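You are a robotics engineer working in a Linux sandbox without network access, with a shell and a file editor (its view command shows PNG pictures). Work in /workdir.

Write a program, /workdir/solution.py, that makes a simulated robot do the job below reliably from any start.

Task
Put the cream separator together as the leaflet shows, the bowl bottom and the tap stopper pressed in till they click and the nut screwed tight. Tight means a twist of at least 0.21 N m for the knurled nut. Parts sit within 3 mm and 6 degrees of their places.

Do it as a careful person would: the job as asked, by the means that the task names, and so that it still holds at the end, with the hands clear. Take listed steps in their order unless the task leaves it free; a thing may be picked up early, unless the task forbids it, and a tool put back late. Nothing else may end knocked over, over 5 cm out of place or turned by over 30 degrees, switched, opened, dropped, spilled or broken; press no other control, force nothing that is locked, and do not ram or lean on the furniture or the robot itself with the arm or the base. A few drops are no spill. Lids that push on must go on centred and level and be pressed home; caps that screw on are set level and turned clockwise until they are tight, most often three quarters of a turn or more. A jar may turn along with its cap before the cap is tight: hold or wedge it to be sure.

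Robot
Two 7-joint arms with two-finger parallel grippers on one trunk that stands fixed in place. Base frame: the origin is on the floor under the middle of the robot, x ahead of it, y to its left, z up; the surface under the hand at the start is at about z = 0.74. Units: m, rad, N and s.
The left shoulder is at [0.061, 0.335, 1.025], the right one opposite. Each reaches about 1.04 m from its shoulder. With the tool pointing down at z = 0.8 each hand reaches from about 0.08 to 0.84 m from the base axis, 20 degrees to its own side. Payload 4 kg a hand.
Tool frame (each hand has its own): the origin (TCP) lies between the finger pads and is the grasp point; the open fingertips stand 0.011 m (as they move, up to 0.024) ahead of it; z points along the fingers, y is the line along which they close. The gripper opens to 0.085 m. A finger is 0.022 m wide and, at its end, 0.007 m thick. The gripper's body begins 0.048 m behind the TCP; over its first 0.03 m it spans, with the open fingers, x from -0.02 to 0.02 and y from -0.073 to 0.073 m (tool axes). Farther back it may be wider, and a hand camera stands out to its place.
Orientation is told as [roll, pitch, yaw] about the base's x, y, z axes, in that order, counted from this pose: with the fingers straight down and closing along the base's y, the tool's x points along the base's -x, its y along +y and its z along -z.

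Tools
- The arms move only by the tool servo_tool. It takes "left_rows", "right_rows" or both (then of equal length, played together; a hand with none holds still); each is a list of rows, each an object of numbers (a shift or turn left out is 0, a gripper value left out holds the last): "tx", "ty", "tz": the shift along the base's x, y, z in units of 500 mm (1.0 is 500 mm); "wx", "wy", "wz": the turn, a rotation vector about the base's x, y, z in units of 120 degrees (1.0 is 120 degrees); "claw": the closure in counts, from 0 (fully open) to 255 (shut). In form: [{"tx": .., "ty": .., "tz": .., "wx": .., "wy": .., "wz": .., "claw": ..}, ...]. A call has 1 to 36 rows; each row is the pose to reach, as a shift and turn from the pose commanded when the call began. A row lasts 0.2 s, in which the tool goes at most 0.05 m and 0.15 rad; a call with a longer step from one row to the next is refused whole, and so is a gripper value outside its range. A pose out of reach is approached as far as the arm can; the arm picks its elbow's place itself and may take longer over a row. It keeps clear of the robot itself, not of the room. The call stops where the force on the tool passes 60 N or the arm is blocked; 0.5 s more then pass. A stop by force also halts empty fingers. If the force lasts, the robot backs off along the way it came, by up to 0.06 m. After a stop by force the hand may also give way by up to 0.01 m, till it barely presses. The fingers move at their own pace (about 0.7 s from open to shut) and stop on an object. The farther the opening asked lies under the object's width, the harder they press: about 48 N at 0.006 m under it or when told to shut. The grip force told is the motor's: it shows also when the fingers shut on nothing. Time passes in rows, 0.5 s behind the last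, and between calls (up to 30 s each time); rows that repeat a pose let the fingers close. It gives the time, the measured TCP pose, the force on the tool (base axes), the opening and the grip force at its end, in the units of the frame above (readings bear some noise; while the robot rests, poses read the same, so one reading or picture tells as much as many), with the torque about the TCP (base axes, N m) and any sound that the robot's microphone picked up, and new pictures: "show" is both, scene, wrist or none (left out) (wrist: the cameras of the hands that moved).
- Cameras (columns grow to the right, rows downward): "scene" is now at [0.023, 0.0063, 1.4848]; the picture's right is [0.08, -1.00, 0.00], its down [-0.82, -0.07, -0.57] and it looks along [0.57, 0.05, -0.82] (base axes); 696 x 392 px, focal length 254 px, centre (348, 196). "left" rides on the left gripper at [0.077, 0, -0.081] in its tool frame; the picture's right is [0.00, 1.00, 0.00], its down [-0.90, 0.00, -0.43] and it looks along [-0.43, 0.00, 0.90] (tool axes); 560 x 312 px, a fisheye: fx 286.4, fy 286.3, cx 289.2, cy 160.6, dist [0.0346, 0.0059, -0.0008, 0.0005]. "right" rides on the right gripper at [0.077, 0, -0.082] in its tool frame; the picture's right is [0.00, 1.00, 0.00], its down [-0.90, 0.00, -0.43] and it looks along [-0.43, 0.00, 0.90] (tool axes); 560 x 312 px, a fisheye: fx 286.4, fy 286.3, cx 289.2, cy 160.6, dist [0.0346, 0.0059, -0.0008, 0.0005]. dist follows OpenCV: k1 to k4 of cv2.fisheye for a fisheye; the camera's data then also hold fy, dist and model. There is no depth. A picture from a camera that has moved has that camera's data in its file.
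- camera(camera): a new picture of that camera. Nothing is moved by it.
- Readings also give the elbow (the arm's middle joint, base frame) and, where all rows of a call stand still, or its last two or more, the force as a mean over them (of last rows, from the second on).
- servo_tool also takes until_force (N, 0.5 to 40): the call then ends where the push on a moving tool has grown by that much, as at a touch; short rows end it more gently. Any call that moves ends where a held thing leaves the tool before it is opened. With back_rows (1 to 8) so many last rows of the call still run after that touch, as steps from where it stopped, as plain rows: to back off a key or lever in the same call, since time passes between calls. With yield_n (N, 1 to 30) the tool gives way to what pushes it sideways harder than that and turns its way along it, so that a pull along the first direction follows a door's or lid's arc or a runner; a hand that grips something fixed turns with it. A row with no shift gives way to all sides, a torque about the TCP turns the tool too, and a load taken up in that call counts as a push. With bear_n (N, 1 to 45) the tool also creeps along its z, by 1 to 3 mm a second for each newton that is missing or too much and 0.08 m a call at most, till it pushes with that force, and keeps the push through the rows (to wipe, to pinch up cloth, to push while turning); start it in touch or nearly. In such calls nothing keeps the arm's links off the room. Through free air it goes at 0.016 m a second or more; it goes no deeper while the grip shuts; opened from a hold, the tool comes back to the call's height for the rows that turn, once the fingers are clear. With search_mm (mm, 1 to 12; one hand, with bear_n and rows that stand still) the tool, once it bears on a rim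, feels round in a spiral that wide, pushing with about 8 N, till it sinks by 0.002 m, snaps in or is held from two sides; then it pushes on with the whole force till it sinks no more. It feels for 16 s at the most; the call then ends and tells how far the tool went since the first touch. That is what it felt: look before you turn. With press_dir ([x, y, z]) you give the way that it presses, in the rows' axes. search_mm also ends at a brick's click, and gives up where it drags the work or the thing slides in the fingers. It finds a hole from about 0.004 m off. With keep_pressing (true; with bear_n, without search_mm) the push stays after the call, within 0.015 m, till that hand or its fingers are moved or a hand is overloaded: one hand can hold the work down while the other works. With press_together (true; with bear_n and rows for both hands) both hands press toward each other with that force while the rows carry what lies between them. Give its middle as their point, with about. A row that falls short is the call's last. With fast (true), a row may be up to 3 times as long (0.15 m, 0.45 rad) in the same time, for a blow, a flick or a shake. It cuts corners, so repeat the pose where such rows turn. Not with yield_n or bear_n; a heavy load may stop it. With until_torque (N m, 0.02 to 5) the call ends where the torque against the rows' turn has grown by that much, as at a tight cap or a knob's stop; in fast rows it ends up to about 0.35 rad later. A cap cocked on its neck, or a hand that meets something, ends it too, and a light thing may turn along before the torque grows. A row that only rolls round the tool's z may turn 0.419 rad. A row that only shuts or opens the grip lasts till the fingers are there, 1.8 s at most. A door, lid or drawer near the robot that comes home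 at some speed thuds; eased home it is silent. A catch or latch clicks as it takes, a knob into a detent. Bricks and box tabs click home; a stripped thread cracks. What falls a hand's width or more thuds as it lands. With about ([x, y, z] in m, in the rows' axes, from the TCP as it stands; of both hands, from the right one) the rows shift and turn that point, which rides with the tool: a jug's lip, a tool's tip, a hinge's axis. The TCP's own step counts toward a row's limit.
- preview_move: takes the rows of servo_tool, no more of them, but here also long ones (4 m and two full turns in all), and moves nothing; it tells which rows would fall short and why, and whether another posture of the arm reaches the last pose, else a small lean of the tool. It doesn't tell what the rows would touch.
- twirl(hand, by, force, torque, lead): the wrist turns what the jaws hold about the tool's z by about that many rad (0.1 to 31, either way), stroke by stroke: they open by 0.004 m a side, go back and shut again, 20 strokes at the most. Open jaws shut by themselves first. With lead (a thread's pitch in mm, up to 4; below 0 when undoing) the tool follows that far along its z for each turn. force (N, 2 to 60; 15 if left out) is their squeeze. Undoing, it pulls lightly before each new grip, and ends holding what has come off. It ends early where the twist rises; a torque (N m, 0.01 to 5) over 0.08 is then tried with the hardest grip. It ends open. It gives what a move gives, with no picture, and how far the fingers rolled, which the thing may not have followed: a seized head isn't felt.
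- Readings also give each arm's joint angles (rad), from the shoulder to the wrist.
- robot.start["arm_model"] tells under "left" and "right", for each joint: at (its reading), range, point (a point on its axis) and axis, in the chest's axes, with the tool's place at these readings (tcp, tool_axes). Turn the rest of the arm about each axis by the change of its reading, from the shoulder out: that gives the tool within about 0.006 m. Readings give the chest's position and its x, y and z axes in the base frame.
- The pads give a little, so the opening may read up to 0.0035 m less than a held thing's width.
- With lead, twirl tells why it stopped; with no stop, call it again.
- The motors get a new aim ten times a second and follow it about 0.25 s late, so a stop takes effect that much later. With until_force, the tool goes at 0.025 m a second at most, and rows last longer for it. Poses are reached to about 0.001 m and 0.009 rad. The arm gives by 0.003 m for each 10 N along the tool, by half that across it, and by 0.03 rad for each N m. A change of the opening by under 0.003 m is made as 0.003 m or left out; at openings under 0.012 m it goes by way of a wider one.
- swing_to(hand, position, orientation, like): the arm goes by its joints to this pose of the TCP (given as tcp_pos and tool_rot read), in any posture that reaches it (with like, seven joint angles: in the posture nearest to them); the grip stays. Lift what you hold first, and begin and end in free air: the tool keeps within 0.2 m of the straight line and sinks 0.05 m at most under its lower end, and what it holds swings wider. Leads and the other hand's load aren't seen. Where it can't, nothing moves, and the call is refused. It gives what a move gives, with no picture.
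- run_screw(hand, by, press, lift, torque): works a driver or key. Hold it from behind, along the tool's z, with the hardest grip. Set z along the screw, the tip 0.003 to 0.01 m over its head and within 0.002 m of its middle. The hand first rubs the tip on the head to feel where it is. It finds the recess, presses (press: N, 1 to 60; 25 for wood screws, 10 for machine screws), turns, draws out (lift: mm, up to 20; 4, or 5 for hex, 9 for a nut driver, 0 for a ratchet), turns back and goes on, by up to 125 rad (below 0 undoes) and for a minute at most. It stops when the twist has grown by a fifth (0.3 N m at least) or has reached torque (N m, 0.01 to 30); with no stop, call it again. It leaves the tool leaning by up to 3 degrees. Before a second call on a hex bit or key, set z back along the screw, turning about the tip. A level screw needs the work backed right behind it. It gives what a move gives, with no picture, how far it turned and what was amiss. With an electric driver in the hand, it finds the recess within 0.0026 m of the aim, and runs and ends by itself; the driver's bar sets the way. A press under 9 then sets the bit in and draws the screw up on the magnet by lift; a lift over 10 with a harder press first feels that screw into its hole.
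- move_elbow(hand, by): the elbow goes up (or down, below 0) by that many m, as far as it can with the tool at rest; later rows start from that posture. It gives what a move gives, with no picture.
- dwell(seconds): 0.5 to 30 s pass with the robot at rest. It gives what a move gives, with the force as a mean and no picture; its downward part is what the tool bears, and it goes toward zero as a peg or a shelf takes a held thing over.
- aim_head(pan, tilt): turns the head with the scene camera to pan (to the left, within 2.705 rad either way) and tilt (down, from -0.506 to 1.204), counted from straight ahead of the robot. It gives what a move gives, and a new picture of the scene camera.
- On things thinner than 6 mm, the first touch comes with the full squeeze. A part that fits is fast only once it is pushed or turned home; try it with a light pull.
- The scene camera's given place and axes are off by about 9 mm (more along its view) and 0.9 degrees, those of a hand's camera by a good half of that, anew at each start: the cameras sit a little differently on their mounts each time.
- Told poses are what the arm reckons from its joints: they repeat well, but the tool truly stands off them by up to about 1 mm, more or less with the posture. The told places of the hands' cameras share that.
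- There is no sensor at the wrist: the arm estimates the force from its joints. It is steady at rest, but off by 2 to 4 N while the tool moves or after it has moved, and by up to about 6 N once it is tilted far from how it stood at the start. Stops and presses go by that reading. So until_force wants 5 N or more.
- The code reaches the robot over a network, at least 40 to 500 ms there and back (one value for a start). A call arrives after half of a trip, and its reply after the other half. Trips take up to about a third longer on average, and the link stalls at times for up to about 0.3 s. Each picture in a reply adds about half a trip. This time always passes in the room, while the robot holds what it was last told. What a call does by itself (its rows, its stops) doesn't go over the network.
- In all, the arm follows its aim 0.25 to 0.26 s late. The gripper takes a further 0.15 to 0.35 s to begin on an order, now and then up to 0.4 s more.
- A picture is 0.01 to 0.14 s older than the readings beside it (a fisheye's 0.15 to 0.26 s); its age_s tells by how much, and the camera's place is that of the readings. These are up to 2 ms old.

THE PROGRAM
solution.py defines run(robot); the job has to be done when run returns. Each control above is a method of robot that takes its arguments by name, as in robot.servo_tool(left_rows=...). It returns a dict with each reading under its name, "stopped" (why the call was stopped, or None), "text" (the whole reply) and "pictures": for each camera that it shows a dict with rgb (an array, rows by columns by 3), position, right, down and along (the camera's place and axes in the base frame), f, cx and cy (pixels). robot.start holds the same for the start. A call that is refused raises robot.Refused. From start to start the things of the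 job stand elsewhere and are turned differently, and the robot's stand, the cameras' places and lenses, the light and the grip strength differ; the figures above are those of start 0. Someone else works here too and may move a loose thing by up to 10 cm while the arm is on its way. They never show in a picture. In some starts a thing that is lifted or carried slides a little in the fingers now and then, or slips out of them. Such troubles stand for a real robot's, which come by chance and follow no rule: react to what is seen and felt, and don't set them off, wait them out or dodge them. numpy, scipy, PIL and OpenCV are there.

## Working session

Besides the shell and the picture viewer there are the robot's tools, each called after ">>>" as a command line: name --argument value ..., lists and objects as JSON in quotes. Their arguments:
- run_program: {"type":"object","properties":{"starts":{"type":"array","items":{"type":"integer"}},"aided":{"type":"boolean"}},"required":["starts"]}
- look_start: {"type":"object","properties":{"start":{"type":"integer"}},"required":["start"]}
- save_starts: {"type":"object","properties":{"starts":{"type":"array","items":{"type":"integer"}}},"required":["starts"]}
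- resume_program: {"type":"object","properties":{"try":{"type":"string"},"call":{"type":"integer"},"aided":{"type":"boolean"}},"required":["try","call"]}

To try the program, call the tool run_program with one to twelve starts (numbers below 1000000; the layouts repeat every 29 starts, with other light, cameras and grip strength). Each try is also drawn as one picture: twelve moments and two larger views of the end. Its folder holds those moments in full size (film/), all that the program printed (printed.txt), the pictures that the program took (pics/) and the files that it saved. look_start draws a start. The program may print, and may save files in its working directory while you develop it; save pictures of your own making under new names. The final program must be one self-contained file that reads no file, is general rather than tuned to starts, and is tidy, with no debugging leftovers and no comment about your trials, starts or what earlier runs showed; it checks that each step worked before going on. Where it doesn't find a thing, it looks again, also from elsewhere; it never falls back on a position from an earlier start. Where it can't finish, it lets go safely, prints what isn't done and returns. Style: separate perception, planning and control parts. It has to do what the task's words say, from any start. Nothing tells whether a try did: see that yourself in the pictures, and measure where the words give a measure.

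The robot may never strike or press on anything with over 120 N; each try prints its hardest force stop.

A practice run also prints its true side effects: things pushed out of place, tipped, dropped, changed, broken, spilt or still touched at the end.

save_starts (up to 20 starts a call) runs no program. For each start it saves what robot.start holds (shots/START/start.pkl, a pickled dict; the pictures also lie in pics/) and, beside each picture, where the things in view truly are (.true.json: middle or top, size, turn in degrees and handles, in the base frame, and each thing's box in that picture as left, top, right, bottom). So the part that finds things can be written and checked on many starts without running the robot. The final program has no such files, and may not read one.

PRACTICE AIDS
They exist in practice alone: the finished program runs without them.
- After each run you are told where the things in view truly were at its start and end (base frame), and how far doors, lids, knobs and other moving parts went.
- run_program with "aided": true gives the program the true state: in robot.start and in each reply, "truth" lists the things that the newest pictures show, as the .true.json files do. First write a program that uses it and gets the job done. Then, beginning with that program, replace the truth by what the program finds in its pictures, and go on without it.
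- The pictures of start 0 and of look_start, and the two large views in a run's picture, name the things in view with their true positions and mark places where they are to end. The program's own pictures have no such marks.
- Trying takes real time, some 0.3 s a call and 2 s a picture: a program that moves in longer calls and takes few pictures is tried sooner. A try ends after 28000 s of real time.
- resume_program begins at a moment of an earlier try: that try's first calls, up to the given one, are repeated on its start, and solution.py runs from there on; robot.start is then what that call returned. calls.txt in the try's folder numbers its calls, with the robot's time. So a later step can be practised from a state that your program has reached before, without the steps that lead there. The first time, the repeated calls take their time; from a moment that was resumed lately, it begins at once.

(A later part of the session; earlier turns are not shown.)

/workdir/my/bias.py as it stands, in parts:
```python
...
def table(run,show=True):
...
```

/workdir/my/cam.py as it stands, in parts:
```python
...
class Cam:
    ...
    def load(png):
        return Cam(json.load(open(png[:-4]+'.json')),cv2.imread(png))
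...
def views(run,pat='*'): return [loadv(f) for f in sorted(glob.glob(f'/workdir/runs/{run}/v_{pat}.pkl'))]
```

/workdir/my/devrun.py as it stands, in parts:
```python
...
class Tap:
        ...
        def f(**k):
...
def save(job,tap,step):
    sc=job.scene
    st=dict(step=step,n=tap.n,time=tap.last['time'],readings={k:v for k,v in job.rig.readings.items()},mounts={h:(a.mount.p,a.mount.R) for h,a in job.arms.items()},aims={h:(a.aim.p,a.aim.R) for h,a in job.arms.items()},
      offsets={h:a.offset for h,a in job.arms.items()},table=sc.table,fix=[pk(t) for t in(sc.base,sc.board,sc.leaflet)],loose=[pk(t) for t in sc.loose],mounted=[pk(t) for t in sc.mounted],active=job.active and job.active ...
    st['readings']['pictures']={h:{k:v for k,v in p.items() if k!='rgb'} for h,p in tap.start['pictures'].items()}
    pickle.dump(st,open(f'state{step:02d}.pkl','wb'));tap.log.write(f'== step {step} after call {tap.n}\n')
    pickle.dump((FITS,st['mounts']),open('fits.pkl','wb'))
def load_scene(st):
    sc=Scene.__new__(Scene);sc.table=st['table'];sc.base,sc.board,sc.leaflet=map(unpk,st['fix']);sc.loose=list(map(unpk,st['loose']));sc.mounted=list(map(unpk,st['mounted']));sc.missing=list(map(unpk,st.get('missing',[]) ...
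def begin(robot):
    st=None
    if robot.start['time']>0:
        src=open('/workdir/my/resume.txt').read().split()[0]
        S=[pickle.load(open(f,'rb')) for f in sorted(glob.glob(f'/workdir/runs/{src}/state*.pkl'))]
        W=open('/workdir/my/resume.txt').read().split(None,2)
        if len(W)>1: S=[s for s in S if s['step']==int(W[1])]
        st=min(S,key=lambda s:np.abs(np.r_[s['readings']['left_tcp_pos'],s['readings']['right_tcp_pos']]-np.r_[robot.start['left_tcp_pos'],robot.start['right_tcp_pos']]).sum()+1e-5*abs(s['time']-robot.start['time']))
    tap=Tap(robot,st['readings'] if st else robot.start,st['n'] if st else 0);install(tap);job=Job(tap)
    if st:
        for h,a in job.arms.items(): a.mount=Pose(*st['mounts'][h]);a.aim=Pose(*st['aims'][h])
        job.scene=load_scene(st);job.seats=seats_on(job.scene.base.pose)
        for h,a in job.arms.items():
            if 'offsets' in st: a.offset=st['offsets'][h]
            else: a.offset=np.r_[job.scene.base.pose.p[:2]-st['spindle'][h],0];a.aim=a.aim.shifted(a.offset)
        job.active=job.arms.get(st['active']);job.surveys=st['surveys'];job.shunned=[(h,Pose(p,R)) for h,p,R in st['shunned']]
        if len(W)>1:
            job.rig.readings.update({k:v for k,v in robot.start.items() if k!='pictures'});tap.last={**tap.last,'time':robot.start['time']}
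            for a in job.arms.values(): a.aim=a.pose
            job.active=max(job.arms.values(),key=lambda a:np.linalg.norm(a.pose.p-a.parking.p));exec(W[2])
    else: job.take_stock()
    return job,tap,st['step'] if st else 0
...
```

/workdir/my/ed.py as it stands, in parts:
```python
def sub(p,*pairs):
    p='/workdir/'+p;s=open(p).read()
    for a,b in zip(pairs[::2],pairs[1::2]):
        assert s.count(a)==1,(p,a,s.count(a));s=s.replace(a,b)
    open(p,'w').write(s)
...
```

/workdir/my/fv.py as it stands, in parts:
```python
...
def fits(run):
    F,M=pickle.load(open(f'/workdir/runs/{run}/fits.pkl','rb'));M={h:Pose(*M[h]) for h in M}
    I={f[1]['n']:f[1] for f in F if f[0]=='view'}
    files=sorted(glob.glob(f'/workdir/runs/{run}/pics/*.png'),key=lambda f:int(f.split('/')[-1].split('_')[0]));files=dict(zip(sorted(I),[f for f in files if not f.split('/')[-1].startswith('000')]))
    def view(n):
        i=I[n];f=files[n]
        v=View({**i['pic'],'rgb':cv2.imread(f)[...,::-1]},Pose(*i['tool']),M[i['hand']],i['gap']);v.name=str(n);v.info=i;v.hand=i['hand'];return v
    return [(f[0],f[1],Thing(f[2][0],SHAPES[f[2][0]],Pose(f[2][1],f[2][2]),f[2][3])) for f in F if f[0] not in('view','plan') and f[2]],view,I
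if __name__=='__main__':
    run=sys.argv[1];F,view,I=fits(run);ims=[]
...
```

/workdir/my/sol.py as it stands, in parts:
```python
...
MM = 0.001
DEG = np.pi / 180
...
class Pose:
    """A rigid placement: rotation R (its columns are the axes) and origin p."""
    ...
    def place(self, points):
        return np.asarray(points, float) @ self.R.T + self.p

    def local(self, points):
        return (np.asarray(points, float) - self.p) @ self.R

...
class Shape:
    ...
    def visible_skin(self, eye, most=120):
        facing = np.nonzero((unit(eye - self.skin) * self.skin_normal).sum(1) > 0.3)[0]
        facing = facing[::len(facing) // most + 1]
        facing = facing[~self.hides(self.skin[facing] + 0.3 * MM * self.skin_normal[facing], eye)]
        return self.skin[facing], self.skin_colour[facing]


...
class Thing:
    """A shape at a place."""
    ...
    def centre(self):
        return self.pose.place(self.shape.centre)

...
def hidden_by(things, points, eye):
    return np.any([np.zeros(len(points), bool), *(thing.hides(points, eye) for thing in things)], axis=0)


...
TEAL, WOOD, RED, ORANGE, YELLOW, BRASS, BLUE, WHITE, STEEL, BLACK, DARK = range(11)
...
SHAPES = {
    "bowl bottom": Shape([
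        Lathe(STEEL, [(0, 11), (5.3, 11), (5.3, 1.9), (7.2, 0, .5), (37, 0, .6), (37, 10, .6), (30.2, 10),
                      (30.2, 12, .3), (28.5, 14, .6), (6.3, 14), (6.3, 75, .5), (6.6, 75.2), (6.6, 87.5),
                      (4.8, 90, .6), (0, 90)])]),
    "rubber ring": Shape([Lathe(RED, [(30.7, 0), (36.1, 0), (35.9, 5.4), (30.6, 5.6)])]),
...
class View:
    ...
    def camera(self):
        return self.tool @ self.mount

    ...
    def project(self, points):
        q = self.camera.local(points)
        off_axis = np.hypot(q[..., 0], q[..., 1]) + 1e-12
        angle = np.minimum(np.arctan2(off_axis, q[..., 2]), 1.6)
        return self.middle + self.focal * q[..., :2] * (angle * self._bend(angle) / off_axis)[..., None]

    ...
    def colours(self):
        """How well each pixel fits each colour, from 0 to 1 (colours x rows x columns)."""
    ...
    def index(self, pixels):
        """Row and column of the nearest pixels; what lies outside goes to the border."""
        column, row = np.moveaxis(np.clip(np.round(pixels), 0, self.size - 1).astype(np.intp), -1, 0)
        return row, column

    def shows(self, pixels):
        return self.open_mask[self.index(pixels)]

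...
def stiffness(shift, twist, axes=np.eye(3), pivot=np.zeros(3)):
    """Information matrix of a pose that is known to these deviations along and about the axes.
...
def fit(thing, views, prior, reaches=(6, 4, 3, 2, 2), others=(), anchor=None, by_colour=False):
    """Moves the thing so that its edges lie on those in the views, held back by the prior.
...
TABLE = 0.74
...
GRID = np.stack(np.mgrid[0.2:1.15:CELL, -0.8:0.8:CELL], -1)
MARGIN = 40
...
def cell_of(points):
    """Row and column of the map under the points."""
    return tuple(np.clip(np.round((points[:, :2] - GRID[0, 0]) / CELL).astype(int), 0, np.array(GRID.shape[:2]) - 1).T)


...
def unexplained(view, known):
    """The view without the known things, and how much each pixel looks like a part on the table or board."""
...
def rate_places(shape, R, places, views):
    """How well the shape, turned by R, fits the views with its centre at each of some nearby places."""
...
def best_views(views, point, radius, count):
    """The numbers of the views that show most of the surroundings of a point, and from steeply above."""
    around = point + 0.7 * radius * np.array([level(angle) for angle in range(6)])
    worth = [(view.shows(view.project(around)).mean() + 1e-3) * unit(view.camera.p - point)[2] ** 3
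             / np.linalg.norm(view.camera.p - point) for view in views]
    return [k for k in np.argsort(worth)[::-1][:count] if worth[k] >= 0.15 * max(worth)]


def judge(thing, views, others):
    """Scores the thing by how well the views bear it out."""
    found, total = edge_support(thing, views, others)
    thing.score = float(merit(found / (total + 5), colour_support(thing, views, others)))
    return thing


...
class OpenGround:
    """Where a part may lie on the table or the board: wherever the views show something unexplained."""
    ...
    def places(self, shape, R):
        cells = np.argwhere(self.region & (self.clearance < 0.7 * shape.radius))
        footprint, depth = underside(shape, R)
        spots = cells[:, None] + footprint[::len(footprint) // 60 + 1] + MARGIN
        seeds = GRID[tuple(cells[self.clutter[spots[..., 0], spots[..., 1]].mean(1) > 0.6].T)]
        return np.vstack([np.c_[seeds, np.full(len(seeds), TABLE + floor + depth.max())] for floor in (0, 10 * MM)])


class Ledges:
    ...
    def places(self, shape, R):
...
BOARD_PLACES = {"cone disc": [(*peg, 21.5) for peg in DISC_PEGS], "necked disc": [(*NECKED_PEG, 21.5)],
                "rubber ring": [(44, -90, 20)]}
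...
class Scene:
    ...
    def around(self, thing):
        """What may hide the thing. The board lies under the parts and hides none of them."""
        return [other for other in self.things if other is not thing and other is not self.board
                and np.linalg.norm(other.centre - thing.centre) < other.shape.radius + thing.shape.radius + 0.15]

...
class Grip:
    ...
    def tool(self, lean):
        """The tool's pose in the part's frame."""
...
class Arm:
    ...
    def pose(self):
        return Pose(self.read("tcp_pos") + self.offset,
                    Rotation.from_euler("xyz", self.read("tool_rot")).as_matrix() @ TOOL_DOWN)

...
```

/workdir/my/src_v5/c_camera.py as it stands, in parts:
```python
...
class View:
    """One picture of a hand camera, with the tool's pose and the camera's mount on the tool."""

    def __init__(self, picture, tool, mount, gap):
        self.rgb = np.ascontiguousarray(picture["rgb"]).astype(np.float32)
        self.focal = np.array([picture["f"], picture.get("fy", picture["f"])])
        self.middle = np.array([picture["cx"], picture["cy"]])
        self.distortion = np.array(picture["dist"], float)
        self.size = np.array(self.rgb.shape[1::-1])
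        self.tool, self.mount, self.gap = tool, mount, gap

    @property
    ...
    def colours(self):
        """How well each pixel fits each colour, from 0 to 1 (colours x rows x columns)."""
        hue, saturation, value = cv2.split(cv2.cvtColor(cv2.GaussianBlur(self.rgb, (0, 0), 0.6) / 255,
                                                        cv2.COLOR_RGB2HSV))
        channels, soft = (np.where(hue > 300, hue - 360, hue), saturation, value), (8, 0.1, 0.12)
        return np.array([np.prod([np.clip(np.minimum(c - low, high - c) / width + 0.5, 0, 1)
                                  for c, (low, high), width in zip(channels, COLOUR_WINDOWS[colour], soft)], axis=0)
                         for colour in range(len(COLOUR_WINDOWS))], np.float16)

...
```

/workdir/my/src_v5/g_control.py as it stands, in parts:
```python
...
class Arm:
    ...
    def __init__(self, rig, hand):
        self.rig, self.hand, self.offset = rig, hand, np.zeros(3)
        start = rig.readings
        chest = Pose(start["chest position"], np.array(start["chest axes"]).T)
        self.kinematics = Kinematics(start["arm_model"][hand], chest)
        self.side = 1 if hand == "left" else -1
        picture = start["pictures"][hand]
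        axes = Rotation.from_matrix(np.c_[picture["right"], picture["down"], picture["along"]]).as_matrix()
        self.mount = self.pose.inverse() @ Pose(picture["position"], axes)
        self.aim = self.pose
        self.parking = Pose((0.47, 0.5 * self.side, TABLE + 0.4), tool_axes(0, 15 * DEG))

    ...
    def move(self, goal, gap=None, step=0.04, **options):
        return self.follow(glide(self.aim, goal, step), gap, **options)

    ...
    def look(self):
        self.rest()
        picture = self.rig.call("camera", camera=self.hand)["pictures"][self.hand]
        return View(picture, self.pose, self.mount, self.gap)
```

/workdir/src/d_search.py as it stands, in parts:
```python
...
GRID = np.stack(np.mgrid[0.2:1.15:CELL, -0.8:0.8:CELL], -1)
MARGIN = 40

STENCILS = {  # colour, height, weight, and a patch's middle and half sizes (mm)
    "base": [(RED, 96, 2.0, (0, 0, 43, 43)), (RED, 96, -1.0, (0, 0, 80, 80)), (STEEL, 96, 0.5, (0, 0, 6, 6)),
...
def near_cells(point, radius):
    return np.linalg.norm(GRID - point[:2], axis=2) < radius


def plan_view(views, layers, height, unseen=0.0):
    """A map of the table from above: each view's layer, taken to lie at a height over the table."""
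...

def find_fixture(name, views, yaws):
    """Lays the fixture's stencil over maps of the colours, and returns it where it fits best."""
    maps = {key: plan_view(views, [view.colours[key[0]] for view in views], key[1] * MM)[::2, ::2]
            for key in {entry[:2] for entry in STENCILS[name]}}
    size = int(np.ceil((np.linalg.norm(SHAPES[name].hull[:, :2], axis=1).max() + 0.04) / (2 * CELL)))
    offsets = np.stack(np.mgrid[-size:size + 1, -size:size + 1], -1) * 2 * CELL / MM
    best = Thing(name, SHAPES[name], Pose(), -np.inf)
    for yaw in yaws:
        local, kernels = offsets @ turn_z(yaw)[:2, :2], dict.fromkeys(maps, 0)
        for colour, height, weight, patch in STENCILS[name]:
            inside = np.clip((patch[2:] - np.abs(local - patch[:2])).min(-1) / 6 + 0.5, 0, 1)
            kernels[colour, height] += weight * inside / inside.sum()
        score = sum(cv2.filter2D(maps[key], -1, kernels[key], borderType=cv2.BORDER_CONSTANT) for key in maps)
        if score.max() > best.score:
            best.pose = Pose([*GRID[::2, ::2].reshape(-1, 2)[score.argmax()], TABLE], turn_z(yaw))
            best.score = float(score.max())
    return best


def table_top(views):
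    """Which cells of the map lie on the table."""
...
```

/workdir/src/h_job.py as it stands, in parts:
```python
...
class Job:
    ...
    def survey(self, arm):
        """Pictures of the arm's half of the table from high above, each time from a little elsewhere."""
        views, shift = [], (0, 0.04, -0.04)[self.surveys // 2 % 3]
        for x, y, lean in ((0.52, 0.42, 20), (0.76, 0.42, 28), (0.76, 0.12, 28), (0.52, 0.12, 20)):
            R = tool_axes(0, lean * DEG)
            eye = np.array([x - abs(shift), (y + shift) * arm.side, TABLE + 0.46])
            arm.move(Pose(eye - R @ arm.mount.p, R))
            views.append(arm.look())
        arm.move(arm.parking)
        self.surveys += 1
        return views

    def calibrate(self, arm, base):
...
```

View /workdir/my/a.png

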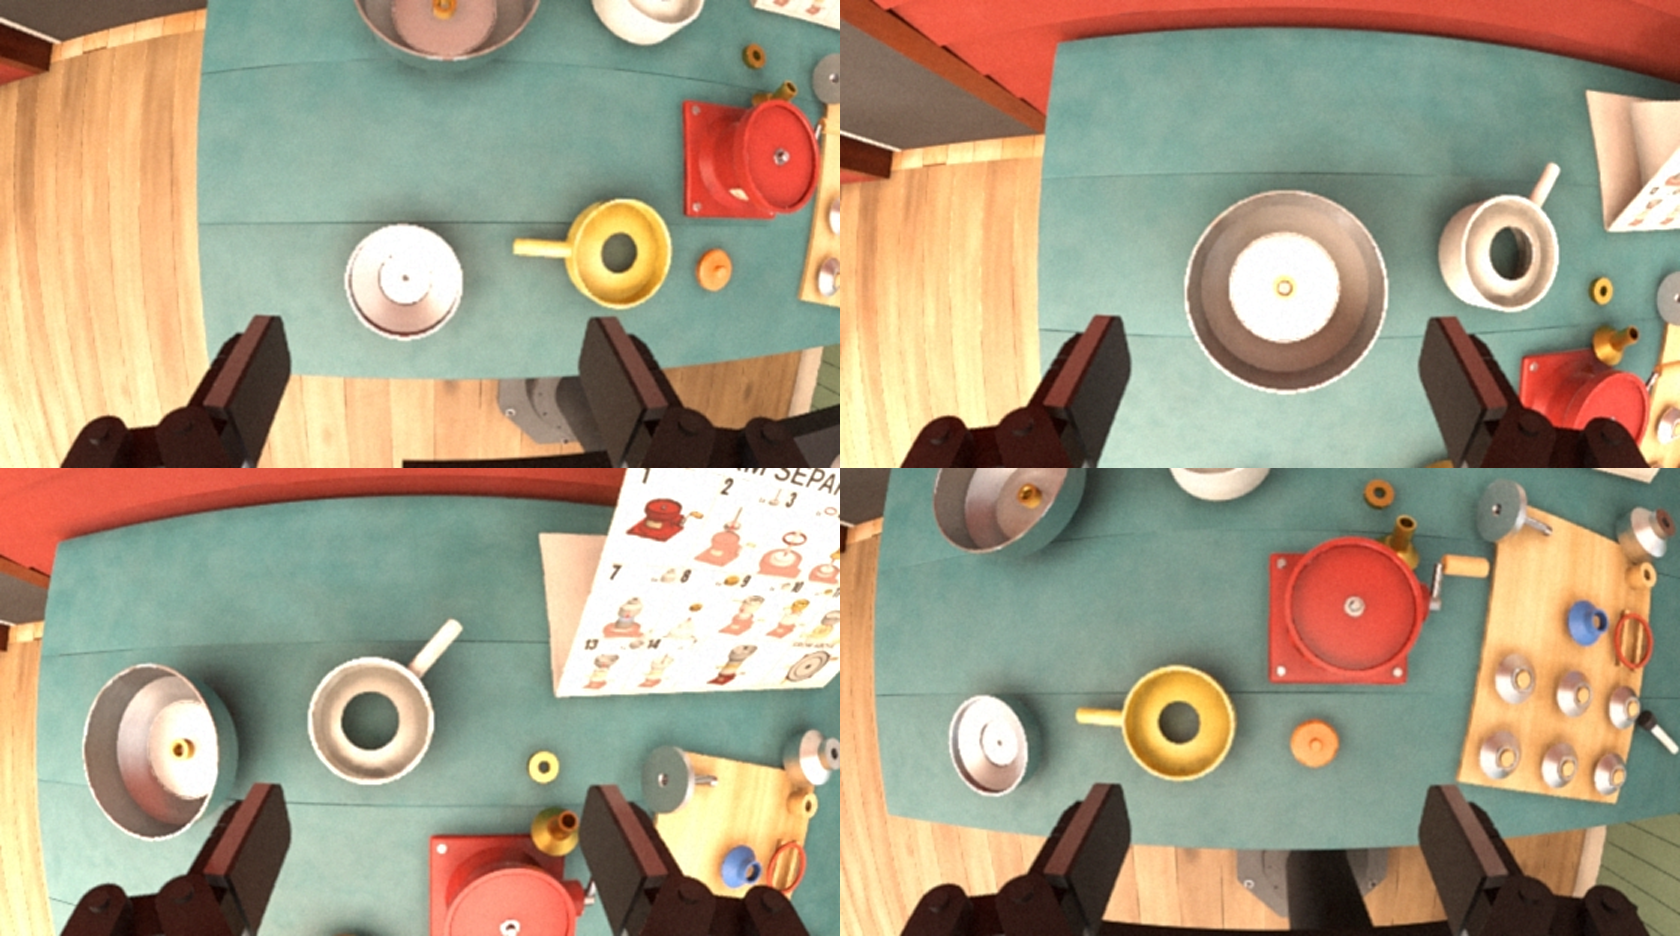

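```bash
cd /workdir/my; export OMP_NUM_THREADS=1 OPENBLAS_NUM_THREADS=1; cat > t34.py <<'E'
from fv import *
import devrun
run=sys.argv[1];st=pickle.load(open(f'/workdir/runs/{run}/state00.pkl','rb'));sc=devrun.load_scene(st)
for t in sc.things: print(t.name,(t.pose.p*1000).round(),round(t.pose.yaw/DEG),round(t.score,2))
F,view,I=fits(run);ns=sorted(I)[:8];V=[view(n) for n in ns]
known=[sc.base,sc.board,sc.leaflet]+[t for t in sc.loose if t.name in('milk tank','skim milk spout','cream spout') or t.name in BOARD_PLACES]
g=OpenGround(V,known,sc.table)
im=np.dstack([g.clutter[MARGIN:-MARGIN,MARGIN:-MARGIN]*255,sc.table*100,np.zeros_like(sc.table)]).astype(np.uint8)
sh=SHAPES['float chamber'];P=g.places(sh,np.eye(3));im[cell_of(P)+(2,)]=255
cv2.imwrite('a.png',cv2.resize(im[::-1,::-1],None,fx=2.5,fy=2.5))
th=Thing('float chamber',sh,Pose((.436,.45,TABLE)));near=[V[k] for k in best_views(V,th.centre,sh.radius,4)]
print(judge(fit(th,near,stiffness(6*MM,.15)),near,known).score,rate_places(sh,np.eye(3),th.centre[None],[g.views[k] for k in best_views(V,th.centre,sh.radius,3)]))
E
python3 t34.py 038_start2087
```

```text
base [575.  50. 740.] -90 2.12
board [ 541. -251.  740.] -10 0.0
leaflet [ 800. -224.  740.] 4 1.84
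cone disc [ 427. -140.  761.] 0 0.71
cone disc [ 411. -228.  761.] 0 0.58
cone disc [ 396. -317.  762.] 0 0.67
cone disc [ 513. -155.  761.] 0 0.66
cone disc [ 498. -243.  761.] 0 0.55
cone disc [ 482. -332.  762.] 0 0.64
necked disc [ 585. -259.  761.] 0 0.73
rubber ring [ 569. -348.  760.] 0 0.63
milk tank [733. 408. 740.] 0 0.59
skim milk spout [765. 179. 740.] -40 0.79
cream spout [464. 218. 740.] 87 0.79
bowl hood [ 712. -377.  747.] -40 0.64
milk distributor [647. -12. 750.] 0 0.69
milk float [440.  75. 740.] 0 0.65
tap stopper [ 418. -475.  747.] 60 0.78
bowl bottom [ 702. -127.  777.] 88 0.65
knurled nut [717.   2. 740.] 0 0.76
0.6684144931774557 [0.674]
```

View /workdir/my/a.png

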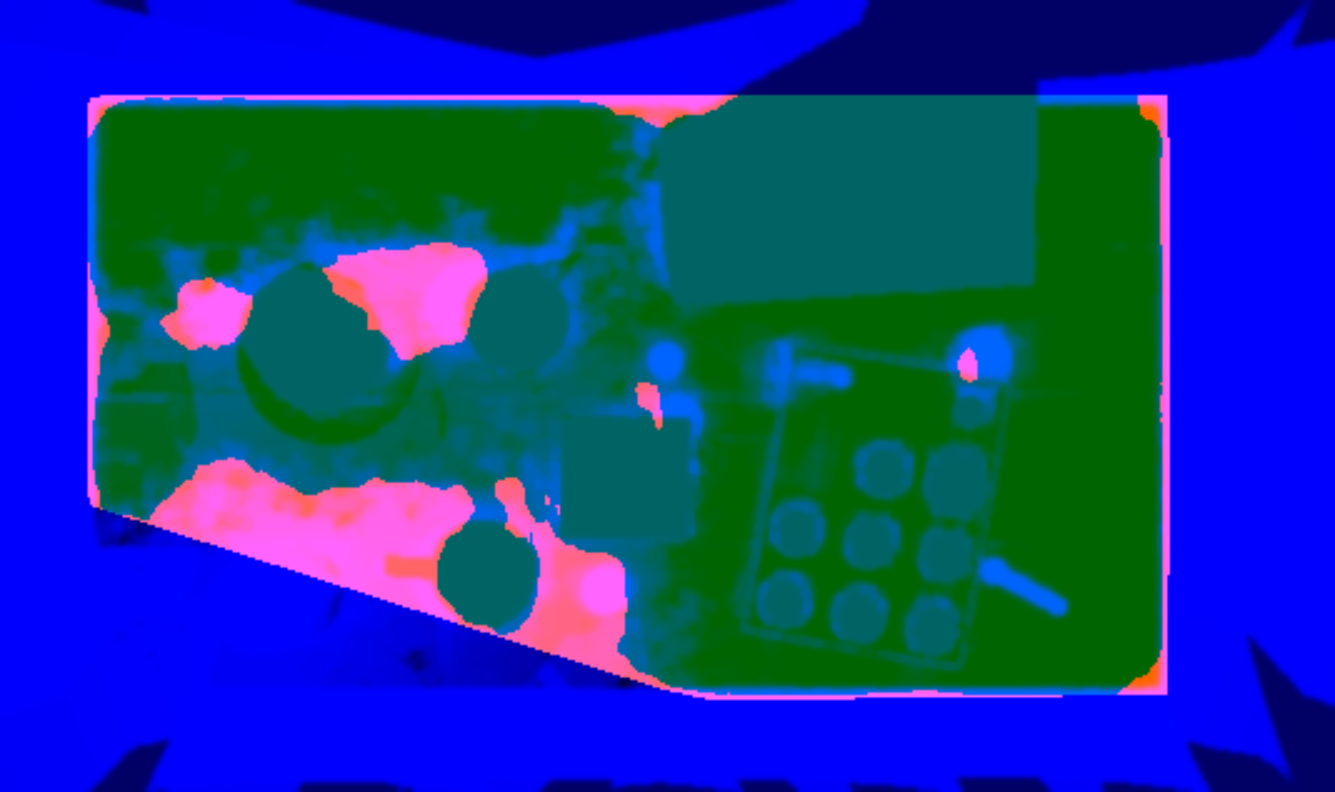

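```bash
cd /workdir/my; export OMP_NUM_THREADS=1 OPENBLAS_NUM_THREADS=1; cat > t35.py <<'E'
from fv import *
import devrun,os
def one(run):
    st=pickle.load(open(f'/workdir/runs/{run}/state00.pkl','rb'));sc=devrun.load_scene(st)
    F,view,I=fits(run);ns=sorted(I)[:8];V=[view(n) for n in ns]
    rect=cv2.minAreaRect(cv2.findNonZero(sc.table.astype(np.uint8)));box=cv2.fillConvexPoly(np.zeros(sc.table.shape,np.uint8),cv2.boxPoints(rect).astype(np.int32),1)
    out=f'{run} fill {sc.table.sum()/box.sum():.2f} ang {(rect[2]+45)%90-45:.1f} x{GRID[box>0][:,0].min():.2f}-{GRID[box>0][:,0].max():.2f} y{GRID[box>0][:,1].min():.2f}..{GRID[box>0][:,1].max():.2f}'
    inner=cv2.erode(box,None,iterations=8)>0
    for half in (V[:4],V[4:]):
        H=[]
        for v in half:
            m,_=unexplained(v,sc.things);px=v.project(np.c_[GRID[inner],np.full(inner.sum(),TABLE)]);ok=m.shows(px);ix=v.index(px[ok])
            hsv=cv2.cvtColor(cv2.GaussianBlur(v.rgb,(0,0),2)/255,cv2.COLOR_RGB2HSV);H.append(np.c_[hsv[ix],v.colours[TEAL][ix]])
        H=np.vstack(H);q=np.percentile(H,[4,50,96],axis=0)
        out+=f' | h{q[0,0]:.0f}/{q[1,0]:.0f}/{q[2,0]:.0f} s{q[0,1]:.2f}/{q[1,1]:.2f} v{q[1,2]:.2f} teal{H[:,3].mean():.2f}'
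    print(out,flush=True)
if __name__=='__main__':
    import multiprocessing as mp
    cv2.setNumThreads(1)
    with mp.Pool(2) as p:p.map(one,[r for r in sys.argv[1:] if os.path.exists(f'/workdir/runs/{r}/state00.pkl')],1)
E
python3 t35.py $(cd ../runs; ls -d 02[0-9]_* 033_* 038_*) 2>&1 | tail -90
```

```text
020_start15 fill 1.00 ang 0.0 x0.38-1.07 y-0.63..0.63 | h35/181/183 s0.24/0.33 v0.49 teal0.93 | h32/171/174 s0.18/0.28 v0.48 teal0.84
020_start16 fill 1.00 ang 0.0 x0.33-1.01 y-0.53..0.73 | h37/173/176 s0.19/0.29 v0.57 teal0.90 | h34/170/175 s0.18/0.28 v0.54 teal0.80
020_start20 fill 1.00 ang 0.0 x0.33-1.01 y-0.58..0.68 | h35/165/169 s0.21/0.30 v0.39 teal0.90 | h34/166/170 s0.19/0.29 v0.43 teal0.82
020_start21 fill 0.96 ang 0.0 x0.38-1.07 y-0.68..0.58 | h34/179/181 s0.24/0.31 v0.53 teal0.93 | h33/179/182 s0.20/0.30 v0.49 teal0.86
020_start23 fill 1.00 ang 0.0 x0.38-1.06 y-0.58..0.68 | h36/176/179 s0.23/0.32 v0.52 teal0.91 | h35/182/184 s0.23/0.34 v0.44 teal0.82
020_start22 fill 0.95 ang 0.0 x0.28-0.97 y-0.58..0.68 | h42/180/182 s0.20/0.29 v0.63 teal0.92 | h34/184/186 s0.22/0.32 v0.65 teal0.87
020_start24 fill 0.97 ang 0.0 x0.43-1.11 y-0.53..0.73 | h32/189/191 s0.24/0.34 v0.57 teal0.90 | h33/189/191 s0.25/0.35 v0.58 teal0.81
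020_start3 fill 0.97 ang 0.0 x0.43-1.11 y-0.63..0.63 | h38/182/185 s0.27/0.37 v0.41 teal0.90 | h34/170/174 s0.23/0.32 v0.37 teal0.82
027_start10 fill 1.00 ang 0.0 x0.28-0.97 y-0.69..0.58 | h39/180/183 s0.20/0.30 v0.55 teal0.92 | h35/181/183 s0.21/0.33 v0.44 teal0.86
027_start11 fill 1.00 ang 0.0 x0.33-1.01 y-0.58..0.68 | h36/177/179 s0.23/0.32 v0.50 teal0.91 | h34/168/171 s0.20/0.28 v0.56 teal0.84
027_start25 fill 1.00 ang 0.0 x0.38-1.06 y-0.53..0.73 | h39/193/196 s0.29/0.40 v0.57 teal0.92 | h37/191/193 s0.16/0.37 v0.64 teal0.84
027_start26 fill 0.95 ang 0.0 x0.38-1.07 y-0.64..0.63 | h38/183/184 s0.24/0.35 v0.44 teal0.93 | h36/180/182 s0.22/0.34 v0.44 teal0.85
027_start27 fill 1.00 ang 0.0 x0.28-0.97 y-0.59..0.68 | h41/189/192 s0.23/0.35 v0.59 teal0.92 | h43/188/191 s0.16/0.36 v0.62 teal0.86
027_start28 fill 1.00 ang 0.0 x0.33-1.02 y-0.58..0.68 | h35/166/171 s0.18/0.28 v0.53 teal0.90 | h37/174/177 s0.21/0.31 v0.58 teal0.83
027_start6 fill 0.99 ang 0.0 x0.33-1.02 y-0.68..0.58 | h35/175/178 s0.20/0.30 v0.47 teal0.92 | h33/170/174 s0.18/0.28 v0.55 teal0.84
027_start9 fill 1.00 ang 0.0 x0.33-1.01 y-0.58..0.68 | h37/165/169 s0.20/0.29 v0.54 teal0.91 | h34/166/169 s0.19/0.28 v0.50 teal0.84
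029_start2031 fill 0.96 ang 0.0 x0.43-1.11 y-0.68..0.58 | h36/168/173 s0.17/0.29 v0.55 teal0.89 | h37/167/171 s0.18/0.29 v0.66 teal0.82
029_start2032 fill 0.93 ang 0.0 x0.20-0.97 y-0.80..0.73 | h33/187/188 s0.23/0.34 v0.57 teal0.88 | h47/194/196 s0.14/0.45 v0.50 teal0.80
029_start2034 fill 0.99 ang 0.0 x0.38-1.07 y-0.63..0.63 | h33/180/183 s0.20/0.31 v0.43 teal0.91 | h32/183/185 s0.21/0.31 v0.55 teal0.82
029_start2037 fill 0.99 ang 0.0 x0.33-1.02 y-0.64..0.63 | h35/162/168 s0.14/0.25 v0.56 teal0.85 | h36/170/174 s0.20/0.30 v0.57 teal0.85
029_start2042 fill 0.98 ang 0.0 x0.43-1.12 y-0.58..0.68 | h37/173/176 s0.20/0.31 v0.56 teal0.90 | h35/171/174 s0.21/0.31 v0.49 teal0.82
029_start2043 fill 0.96 ang 0.0 x0.33-1.02 y-0.73..0.53 | h35/171/174 s0.20/0.29 v0.49 teal0.92 | h34/167/171 s0.19/0.29 v0.54 teal0.85
029_start2044 fill 0.97 ang 0.0 x0.43-1.11 y-0.58..0.68 | h36/179/182 s0.25/0.33 v0.50 teal0.91 | h32/174/177 s0.18/0.28 v0.47 teal0.83
029_start2045 fill 1.00 ang 0.0 x0.38-1.06 y-0.63..0.63 | h34/183/185 s0.20/0.31 v0.52 teal0.92 | h33/177/180 s0.19/0.29 v0.56 teal0.85
029_start2046 fill 1.00 ang 0.0 x0.33-1.01 y-0.53..0.73 | h36/183/184 s0.22/0.33 v0.60 teal0.90 | h32/166/170 s0.16/0.27 v0.57 teal0.79
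029_start2047 fill 0.98 ang 0.0 x0.33-1.02 y-0.68..0.58 | h35/176/180 s0.17/0.28 v0.52 teal0.90 | h31/171/175 s0.14/0.25 v0.56 teal0.81
029_start2048 fill 0.98 ang 0.0 x0.38-1.07 y-0.58..0.68 | h37/182/184 s0.18/0.28 v0.57 teal0.92 | h32/181/184 s0.20/0.29 v0.53 teal0.84
029_start2049 fill 1.00 ang 0.0 x0.33-1.02 y-0.58..0.68 | h40/184/185 s0.27/0.37 v0.58 teal0.92 | h37/183/185 s0.25/0.36 v0.52 teal0.84
033_start2050 fill 1.00 ang 0.0 x0.33-1.01 y-0.58..0.68 | h35/165/170 s0.20/0.29 v0.44 teal0.90 | h36/173/176 s0.23/0.33 v0.41 teal0.82
033_start2051 fill 0.89 ang 8.3 x0.36-1.15 y-0.77..0.65 | h32/160/167 s0.12/0.22 v0.55 teal0.76 | h33/169/173 s0.15/0.26 v0.49 teal0.81
033_start2052 fill 0.95 ang 0.0 x0.28-0.97 y-0.58..0.68 | h38/183/185 s0.18/0.29 v0.55 teal0.93 | h38/172/175 s0.19/0.30 v0.64 teal0.86
033_start2053 fill 0.99 ang 0.0 x0.38-1.07 y-0.59..0.68 | h33/176/179 s0.19/0.29 v0.44 teal0.90 | h32/180/183 s0.19/0.30 v0.43 teal0.82
033_start2054 fill 0.96 ang 0.0 x0.43-1.12 y-0.53..0.73 | h31/173/178 s0.15/0.26 v0.52 teal0.84 | h31/171/176 s0.14/0.25 v0.52 teal0.76
033_start2055 fill 0.99 ang 0.0 x0.38-1.07 y-0.53..0.73 | h35/185/187 s0.26/0.36 v0.43 teal0.91 | h33/183/185 s0.23/0.34 v0.40 teal0.83
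033_start2059 fill 1.00 ang 0.0 x0.33-1.01 y-0.64..0.63 | h33/182/184 s0.21/0.30 v0.51 teal0.92 | h36/183/185 s0.25/0.34 v0.54 teal0.86
033_start2062 fill 0.97 ang 0.0 x0.43-1.12 y-0.64..0.63 | h37/190/192 s0.32/0.41 v0.47 teal0.90 | h32/184/186 s0.24/0.34 v0.42 teal0.83
033_start2067 fill 1.00 ang 0.0 x0.28-0.97 y-0.58..0.68 | h38/172/176 s0.21/0.32 v0.47 teal0.92 | h37/163/168 s0.18/0.29 v0.57 teal0.84
033_start2064 fill 1.00 ang 0.0 x0.28-0.96 y-0.69..0.58 | h32/183/185 s0.16/0.26 v0.53 teal0.89 | h37/189/191 s0.20/0.33 v0.65 teal0.87
033_start2068 fill 1.00 ang 0.0 x0.33-1.01 y-0.58..0.68 | h30/179/183 s0.16/0.25 v0.49 teal0.89 | h30/188/190 s0.21/0.30 v0.54 teal0.84
033_start2071 fill 0.98 ang 0.0 x0.43-1.11 y-0.58..0.68 | h35/189/191 s0.28/0.38 v0.55 teal0.91 | h35/190/192 s0.27/0.38 v0.54 teal0.82
038_start2060 fill 0.97 ang 0.0 x0.41-1.13 y-0.70..0.60 | h35/176/179 s0.21/0.30 v0.51 teal0.92 | h34/180/183 s0.23/0.32 v0.51 teal0.85
038_start2065 fill 1.00 ang 0.0 x0.31-1.03 y-0.70..0.60 | h47/195/197 s0.27/0.48 v0.56 teal0.93 | h32/185/187 s0.23/0.33 v0.60 teal0.86
038_start2069 fill 0.99 ang 0.0 x0.26-0.99 y-0.70..0.60 | h34/193/197 s0.24/0.34 v0.62 teal0.92 | h32/193/196 s0.24/0.36 v0.61 teal0.87
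038_start2070 fill 1.00 ang 0.0 x0.31-1.03 y-0.60..0.70 | h41/185/186 s0.25/0.36 v0.52 teal0.93 | h37/182/184 s0.22/0.33 v0.64 teal0.85
038_start2073 fill 0.99 ang 0.0 x0.42-1.14 y-0.60..0.70 | h34/176/179 s0.20/0.29 v0.56 teal0.91 | h33/175/178 s0.21/0.30 v0.45 teal0.84
038_start2074 fill 0.99 ang 0.0 x0.36-1.08 y-0.65..0.65 | h32/177/179 s0.20/0.29 v0.47 teal0.93 | h34/181/183 s0.23/0.33 v0.44 teal0.85
038_start2078 fill 1.00 ang 0.0 x0.31-1.03 y-0.60..0.69 | h34/163/168 s0.18/0.27 v0.48 teal0.90 | h32/163/169 s0.17/0.26 v0.45 teal0.82
038_start2080 fill 0.96 ang 0.0 x0.36-1.08 y-0.70..0.60 | h35/170/175 s0.20/0.30 v0.48 teal0.93 | h34/165/169 s0.19/0.29 v0.53 teal0.85
038_start2084 fill 1.00 ang 0.0 x0.36-1.08 y-0.55..0.75 | h33/186/187 s0.24/0.34 v0.47 teal0.91 | h33/182/184 s0.21/0.32 v0.48 teal0.84
038_start2085 fill 0.95 ang 0.0 x0.36-1.08 y-0.65..0.65 | h37/158/164 s0.17/0.27 v0.54 teal0.84 | h34/162/167 s0.19/0.29 v0.51 teal0.83
038_start2086 fill 0.99 ang 0.0 x0.26-0.99 y-0.60..0.70 | h35/167/171 s0.20/0.29 v0.46 teal0.92 | h34/165/170 s0.19/0.28 v0.54 teal0.85
038_start2087 fill 0.91 ang 0.0 x0.31-1.03 y-0.60..0.69 | h34/150/160 s0.10/0.20 v0.65 teal0.53 | h34/166/172 s0.16/0.27 v0.56 teal0.81
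```

```bash
cd /workdir/my; export OMP_NUM_THREADS=1 OPENBLAS_NUM_THREADS=1; cat > t36.py <<'E'
from fv import *
import devrun,os
def table_colour(views):
    S=[]
    for v in views:
        g=np.stack(np.mgrid[0.45:0.95:0.01,-0.5:0.5:0.01],-1).reshape(-1,2);px=v.project(np.c_[g,np.full(len(g),TABLE)]);px=px[v.shows(px)]
        c=cv2.blur(v.rgb,(5,5))[v.index(px)];S.append(c[c[:,1]>c[:,0]])
    return np.median(np.vstack(S)/np.vstack(S)[:,1:2],axis=0)
def one(run):
    st=pickle.load(open(f'/workdir/runs/{run}/state00.pkl','rb'));sc=devrun.load_scene(st)
    F,view,I=fits(run);ns=sorted(I)[:8];V=[view(n) for n in ns];out=[]
    for half in (V[:4],V[4:]):
        d={'table':table_colour(half),'run':run}
        for t in [sc.base,sc.board]+sc.loose:
            S=[]
            for v in half:
                p,col=t.shape.visible_skin(t.pose.local(v.camera.p));p=t.pose.place(p[col==col[0]]);px=v.project(p);ok=v.shows(px)&~hidden_by(sc.around(t),p,v.camera.p)
                c=v.rgb[v.index(px[ok])];S.append(c[(c.max(1)<250)&(c.min(1)>5)])
            S=np.vstack(S)
            if len(S)>60: d[t.name]=np.median(S/S[:,1:2],axis=0)
        out.append(d)
    return out
if __name__=='__main__':
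    import multiprocessing as mp
    cv2.setNumThreads(1)
    with mp.Pool(2) as p:R=sum(p.map(one,[r for r in sys.argv[1:] if os.path.exists(f'/workdir/runs/{r}/state00.pkl')],1),[])
    pickle.dump(R,open('col.pkl','wb'))
    np.set_printoptions(precision=3,suppress=True)
    T=np.log([d['table'] for d in R]);print('table',np.exp(T.mean(0)),T.std(0),np.exp(T.min(0)),np.exp(T.max(0)))
    for nm in sorted({k for d in R for k in d}-{'table','run'}):
        D=[d for d in R if nm in d]
        if len(D)<10: continue
        X=np.log([d['table'] for d in D])[:,::2]-T.mean(0)[::2];Y=np.log([d[nm] for d in D])[:,::2]
        o=f'{nm:18s} n{len(D)} mean{np.exp(Y.mean(0))} sd{Y.std(0)}'
        for k in range(2):
            a=np.polyfit(X[:,k],Y[:,k],1);o+=f' slope{a[0]:.2f} res{(Y[:,k]-np.polyval(a,X[:,k])).std():.3f}'
        print(o)
E
python3 t36.py $(cd ../runs; ls -d 02[0-9]_* 033_* 038_*) 2>&1 | tail -30
```

```text
table [0.718 1.    0.99 ] [0.045 0.    0.046] [0.605 1.    0.907] [0.815 1.    1.129]
base               n104 mean[2.567 0.872] sd[0.097 0.06 ] slope0.68 res0.092 slope1.22 res0.019
board              n93 mean[1.228 0.689] sd[0.044 0.053] slope0.79 res0.028 slope1.04 res0.026
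bowl bottom        n91 mean[0.991 0.946] sd[0.095 0.055] slope0.59 res0.092 slope0.83 res0.040
bowl hood          n98 mean[1.034 0.937] sd[0.065 0.049] slope0.82 res0.054 slope0.88 res0.028
cone disc          n104 mean[1.099 0.907] sd[0.047 0.046] slope0.85 res0.028 slope0.92 res0.017
cream spout        n98 mean[1.187 0.438] sd[0.05  0.081] slope0.83 res0.033 slope1.25 res0.056
float chamber      n87 mean[1.    0.982] sd[0.034 0.036] slope0.51 res0.027 slope0.79 res0.011
knurled nut        n97 mean[1.092 0.608] sd[0.092 0.182] slope0.89 res0.084 slope1.52 res0.168
milk distributor   n97 mean[1.241 0.449] sd[0.059 0.07 ] slope0.77 res0.049 slope1.10 res0.047
milk float         n102 mean[1.514 0.518] sd[0.096 0.162] slope0.27 res0.095 slope0.53 res0.160
milk tank          n85 mean[1.023 0.963] sd[0.076 0.048] slope0.86 res0.066 slope1.05 res0.007
necked disc        n104 mean[0.741 1.469] sd[0.061 0.047] slope1.21 res0.028 slope0.96 res0.014
rubber ring        n99 mean[2.008 0.68 ] sd[0.047 0.067] slope0.73 res0.036 slope1.17 res0.041
skim milk spout    n104 mean[1.033 0.92 ] sd[0.046 0.047] slope0.87 res0.025 slope0.99 res0.009
tap stopper        n51 mean[1.026 0.939] sd[0.047 0.041] slope0.92 res0.021 slope0.83 res0.015
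```

```bash
cd /workdir; export OMP_NUM_THREADS=1 OPENBLAS_NUM_THREADS=1; python3 - <<'E'
import sys;sys.path.insert(0,'my')
from ed import *
sub('src/c_camera.py',
'''    """One picture of a hand camera, with the tool's pose and the camera's mount on the tool."""

    def __init__(self, picture, tool, mount, gap):''','''    """One picture of a hand camera, with the tool's pose, the camera's mount on the tool and its colour gains."""

    def __init__(self, picture, tool, mount, gap, gains):''',
'''        self.tool, self.mount, self.gap = tool, mount, gap
''','''        self.tool, self.mount, self.gap, self.gains = tool, mount, gap, gains
''',
'''        hue, saturation, value = cv2.split(cv2.cvtColor(cv2.GaussianBlur(self.rgb, (0, 0), 0.6) / 255,
                                                        cv2.COLOR_RGB2HSV))
''','''        balanced = np.where(self.rgb < 250, np.minimum(self.rgb * self.gains, 255), self.rgb) / 255
        hue, saturation, value = cv2.split(cv2.cvtColor(cv2.GaussianBlur(balanced, (0, 0), 0.6), cv2.COLOR_RGB2HSV))
''')
sub('src/d_search.py',
'''MARGIN = 40
''','''MARGIN = 40
TABLE_TINT = np.array([0.72, 1.0, 0.99])
''',
'''def find_fixture(''','''def colour_gains(views):
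    """Gains for red, green and blue that undo a camera's colour cast, judged by the middle of the table."""
    cells = GRID[near_cells(np.array([0.7, 0.0]), 0.45)][::7]
    points = np.c_[cells, np.full(len(cells), TABLE)]
    rgb = np.vstack([cv2.blur(view.rgb, (5, 5))[view.index(pixels[view.shows(pixels)])]
                     for view in views for pixels in [view.project(points)]]) + 1
    return (TABLE_TINT / np.median((rgb / rgb[:, 1:2])[rgb[:, 1] > rgb[:, 0]], axis=0)) ** 0.9


def find_fixture(''')
sub('src/g_control.py',
'''        self.aim = self.pose
        self.parking''','''        self.gains = np.ones(3, np.float32)
        self.aim = self.pose
        self.parking''',
'self.mount, self.gap)','self.mount, self.gap, self.gains)')
sub('src/h_job.py','''        arm.move(arm.parking)
        self.surveys += 1
''','''        arm.move(arm.parking)
        arm.gains[:] = colour_gains(views)
        self.surveys += 1
''')
sub('my/fv.py',"M[i['hand']],i['gap']);","M[i['hand']],i['gap'],G[i['hand']]);",
"    def view(n):","    G={h:np.ones(3,np.float32) for h in M}\n    def view(n):",
"    return [(f[0]","    if len(I)>=8 and min(I)<10:\n        for ns in (sorted(I)[:4],sorted(I)[4:8]): G[I[ns[0]]['hand']][:]=colour_gains([view(n) for n in ns])\n    return [(f[0]")
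sub('my/devrun.py',"offsets={h:a.offset for h,a in job.arms.items()},","offsets={h:a.offset for h,a in job.arms.items()},gains={h:a.gains for h,a in job.arms.items()},",
"        for h,a in job.arms.items():\n            if 'offsets'","        for h,a in job.arms.items():\n            if 'gains' in st: a.gains[:]=st['gains'][h]\n            if 'offsets'")
E
./build.sh; cd my; cat > t37.py <<'E'
from fv import *
import devrun,os
def one(run):
    F,view,I=fits(run);ns=sorted(I)[:8];V=[view(n) for n in ns]
    teal=plan_view(V,[v.colours[TEAL] for v in V],0.0);T=table_top(V)
    im=np.dstack([plan_view(V,[v.rgb[...,k]*v.gains[k] for v in V],0.) for k in (2,1,0)]).clip(0,255).astype(np.uint8)
    im2=np.dstack([teal*255,teal*255,T*200]).astype(np.uint8)
    print(run,V[0].gains.round(2),V[4].gains.round(2),GRID[T].min(0).round(3),GRID[T].max(0).round(3),flush=True)
    return np.hstack([im[::-1,::-1],im2[::-1,::-1]])
if __name__=='__main__':
    import multiprocessing as mp
    cv2.setNumThreads(1)
    with mp.Pool(2) as p:R=p.map(one,sys.argv[1:],1)
    cv2.imwrite('a.png',np.vstack(R[:4]))
E
python3 t37.py 029_start2032 033_start2051 038_start2087 038_start2085
```

```text
033_start2051 [0.91 1.   1.06] [0.94 1.   1.03] [ 0.362 -0.704] [1.085 0.598]
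029_start2032 [1.04 1.   0.96] [1.08 1.   0.89] [ 0.26  -0.551] [0.986 0.748]
038_start2087 [0.9  1.   1.08] [0.91 1.   1.04] [ 0.311 -0.605] [1.037 0.697]
038_start2085 [0.98 1.   1.08] [0.97 1.   1.06] [ 0.362 -0.65 ] [1.085 0.649]
```

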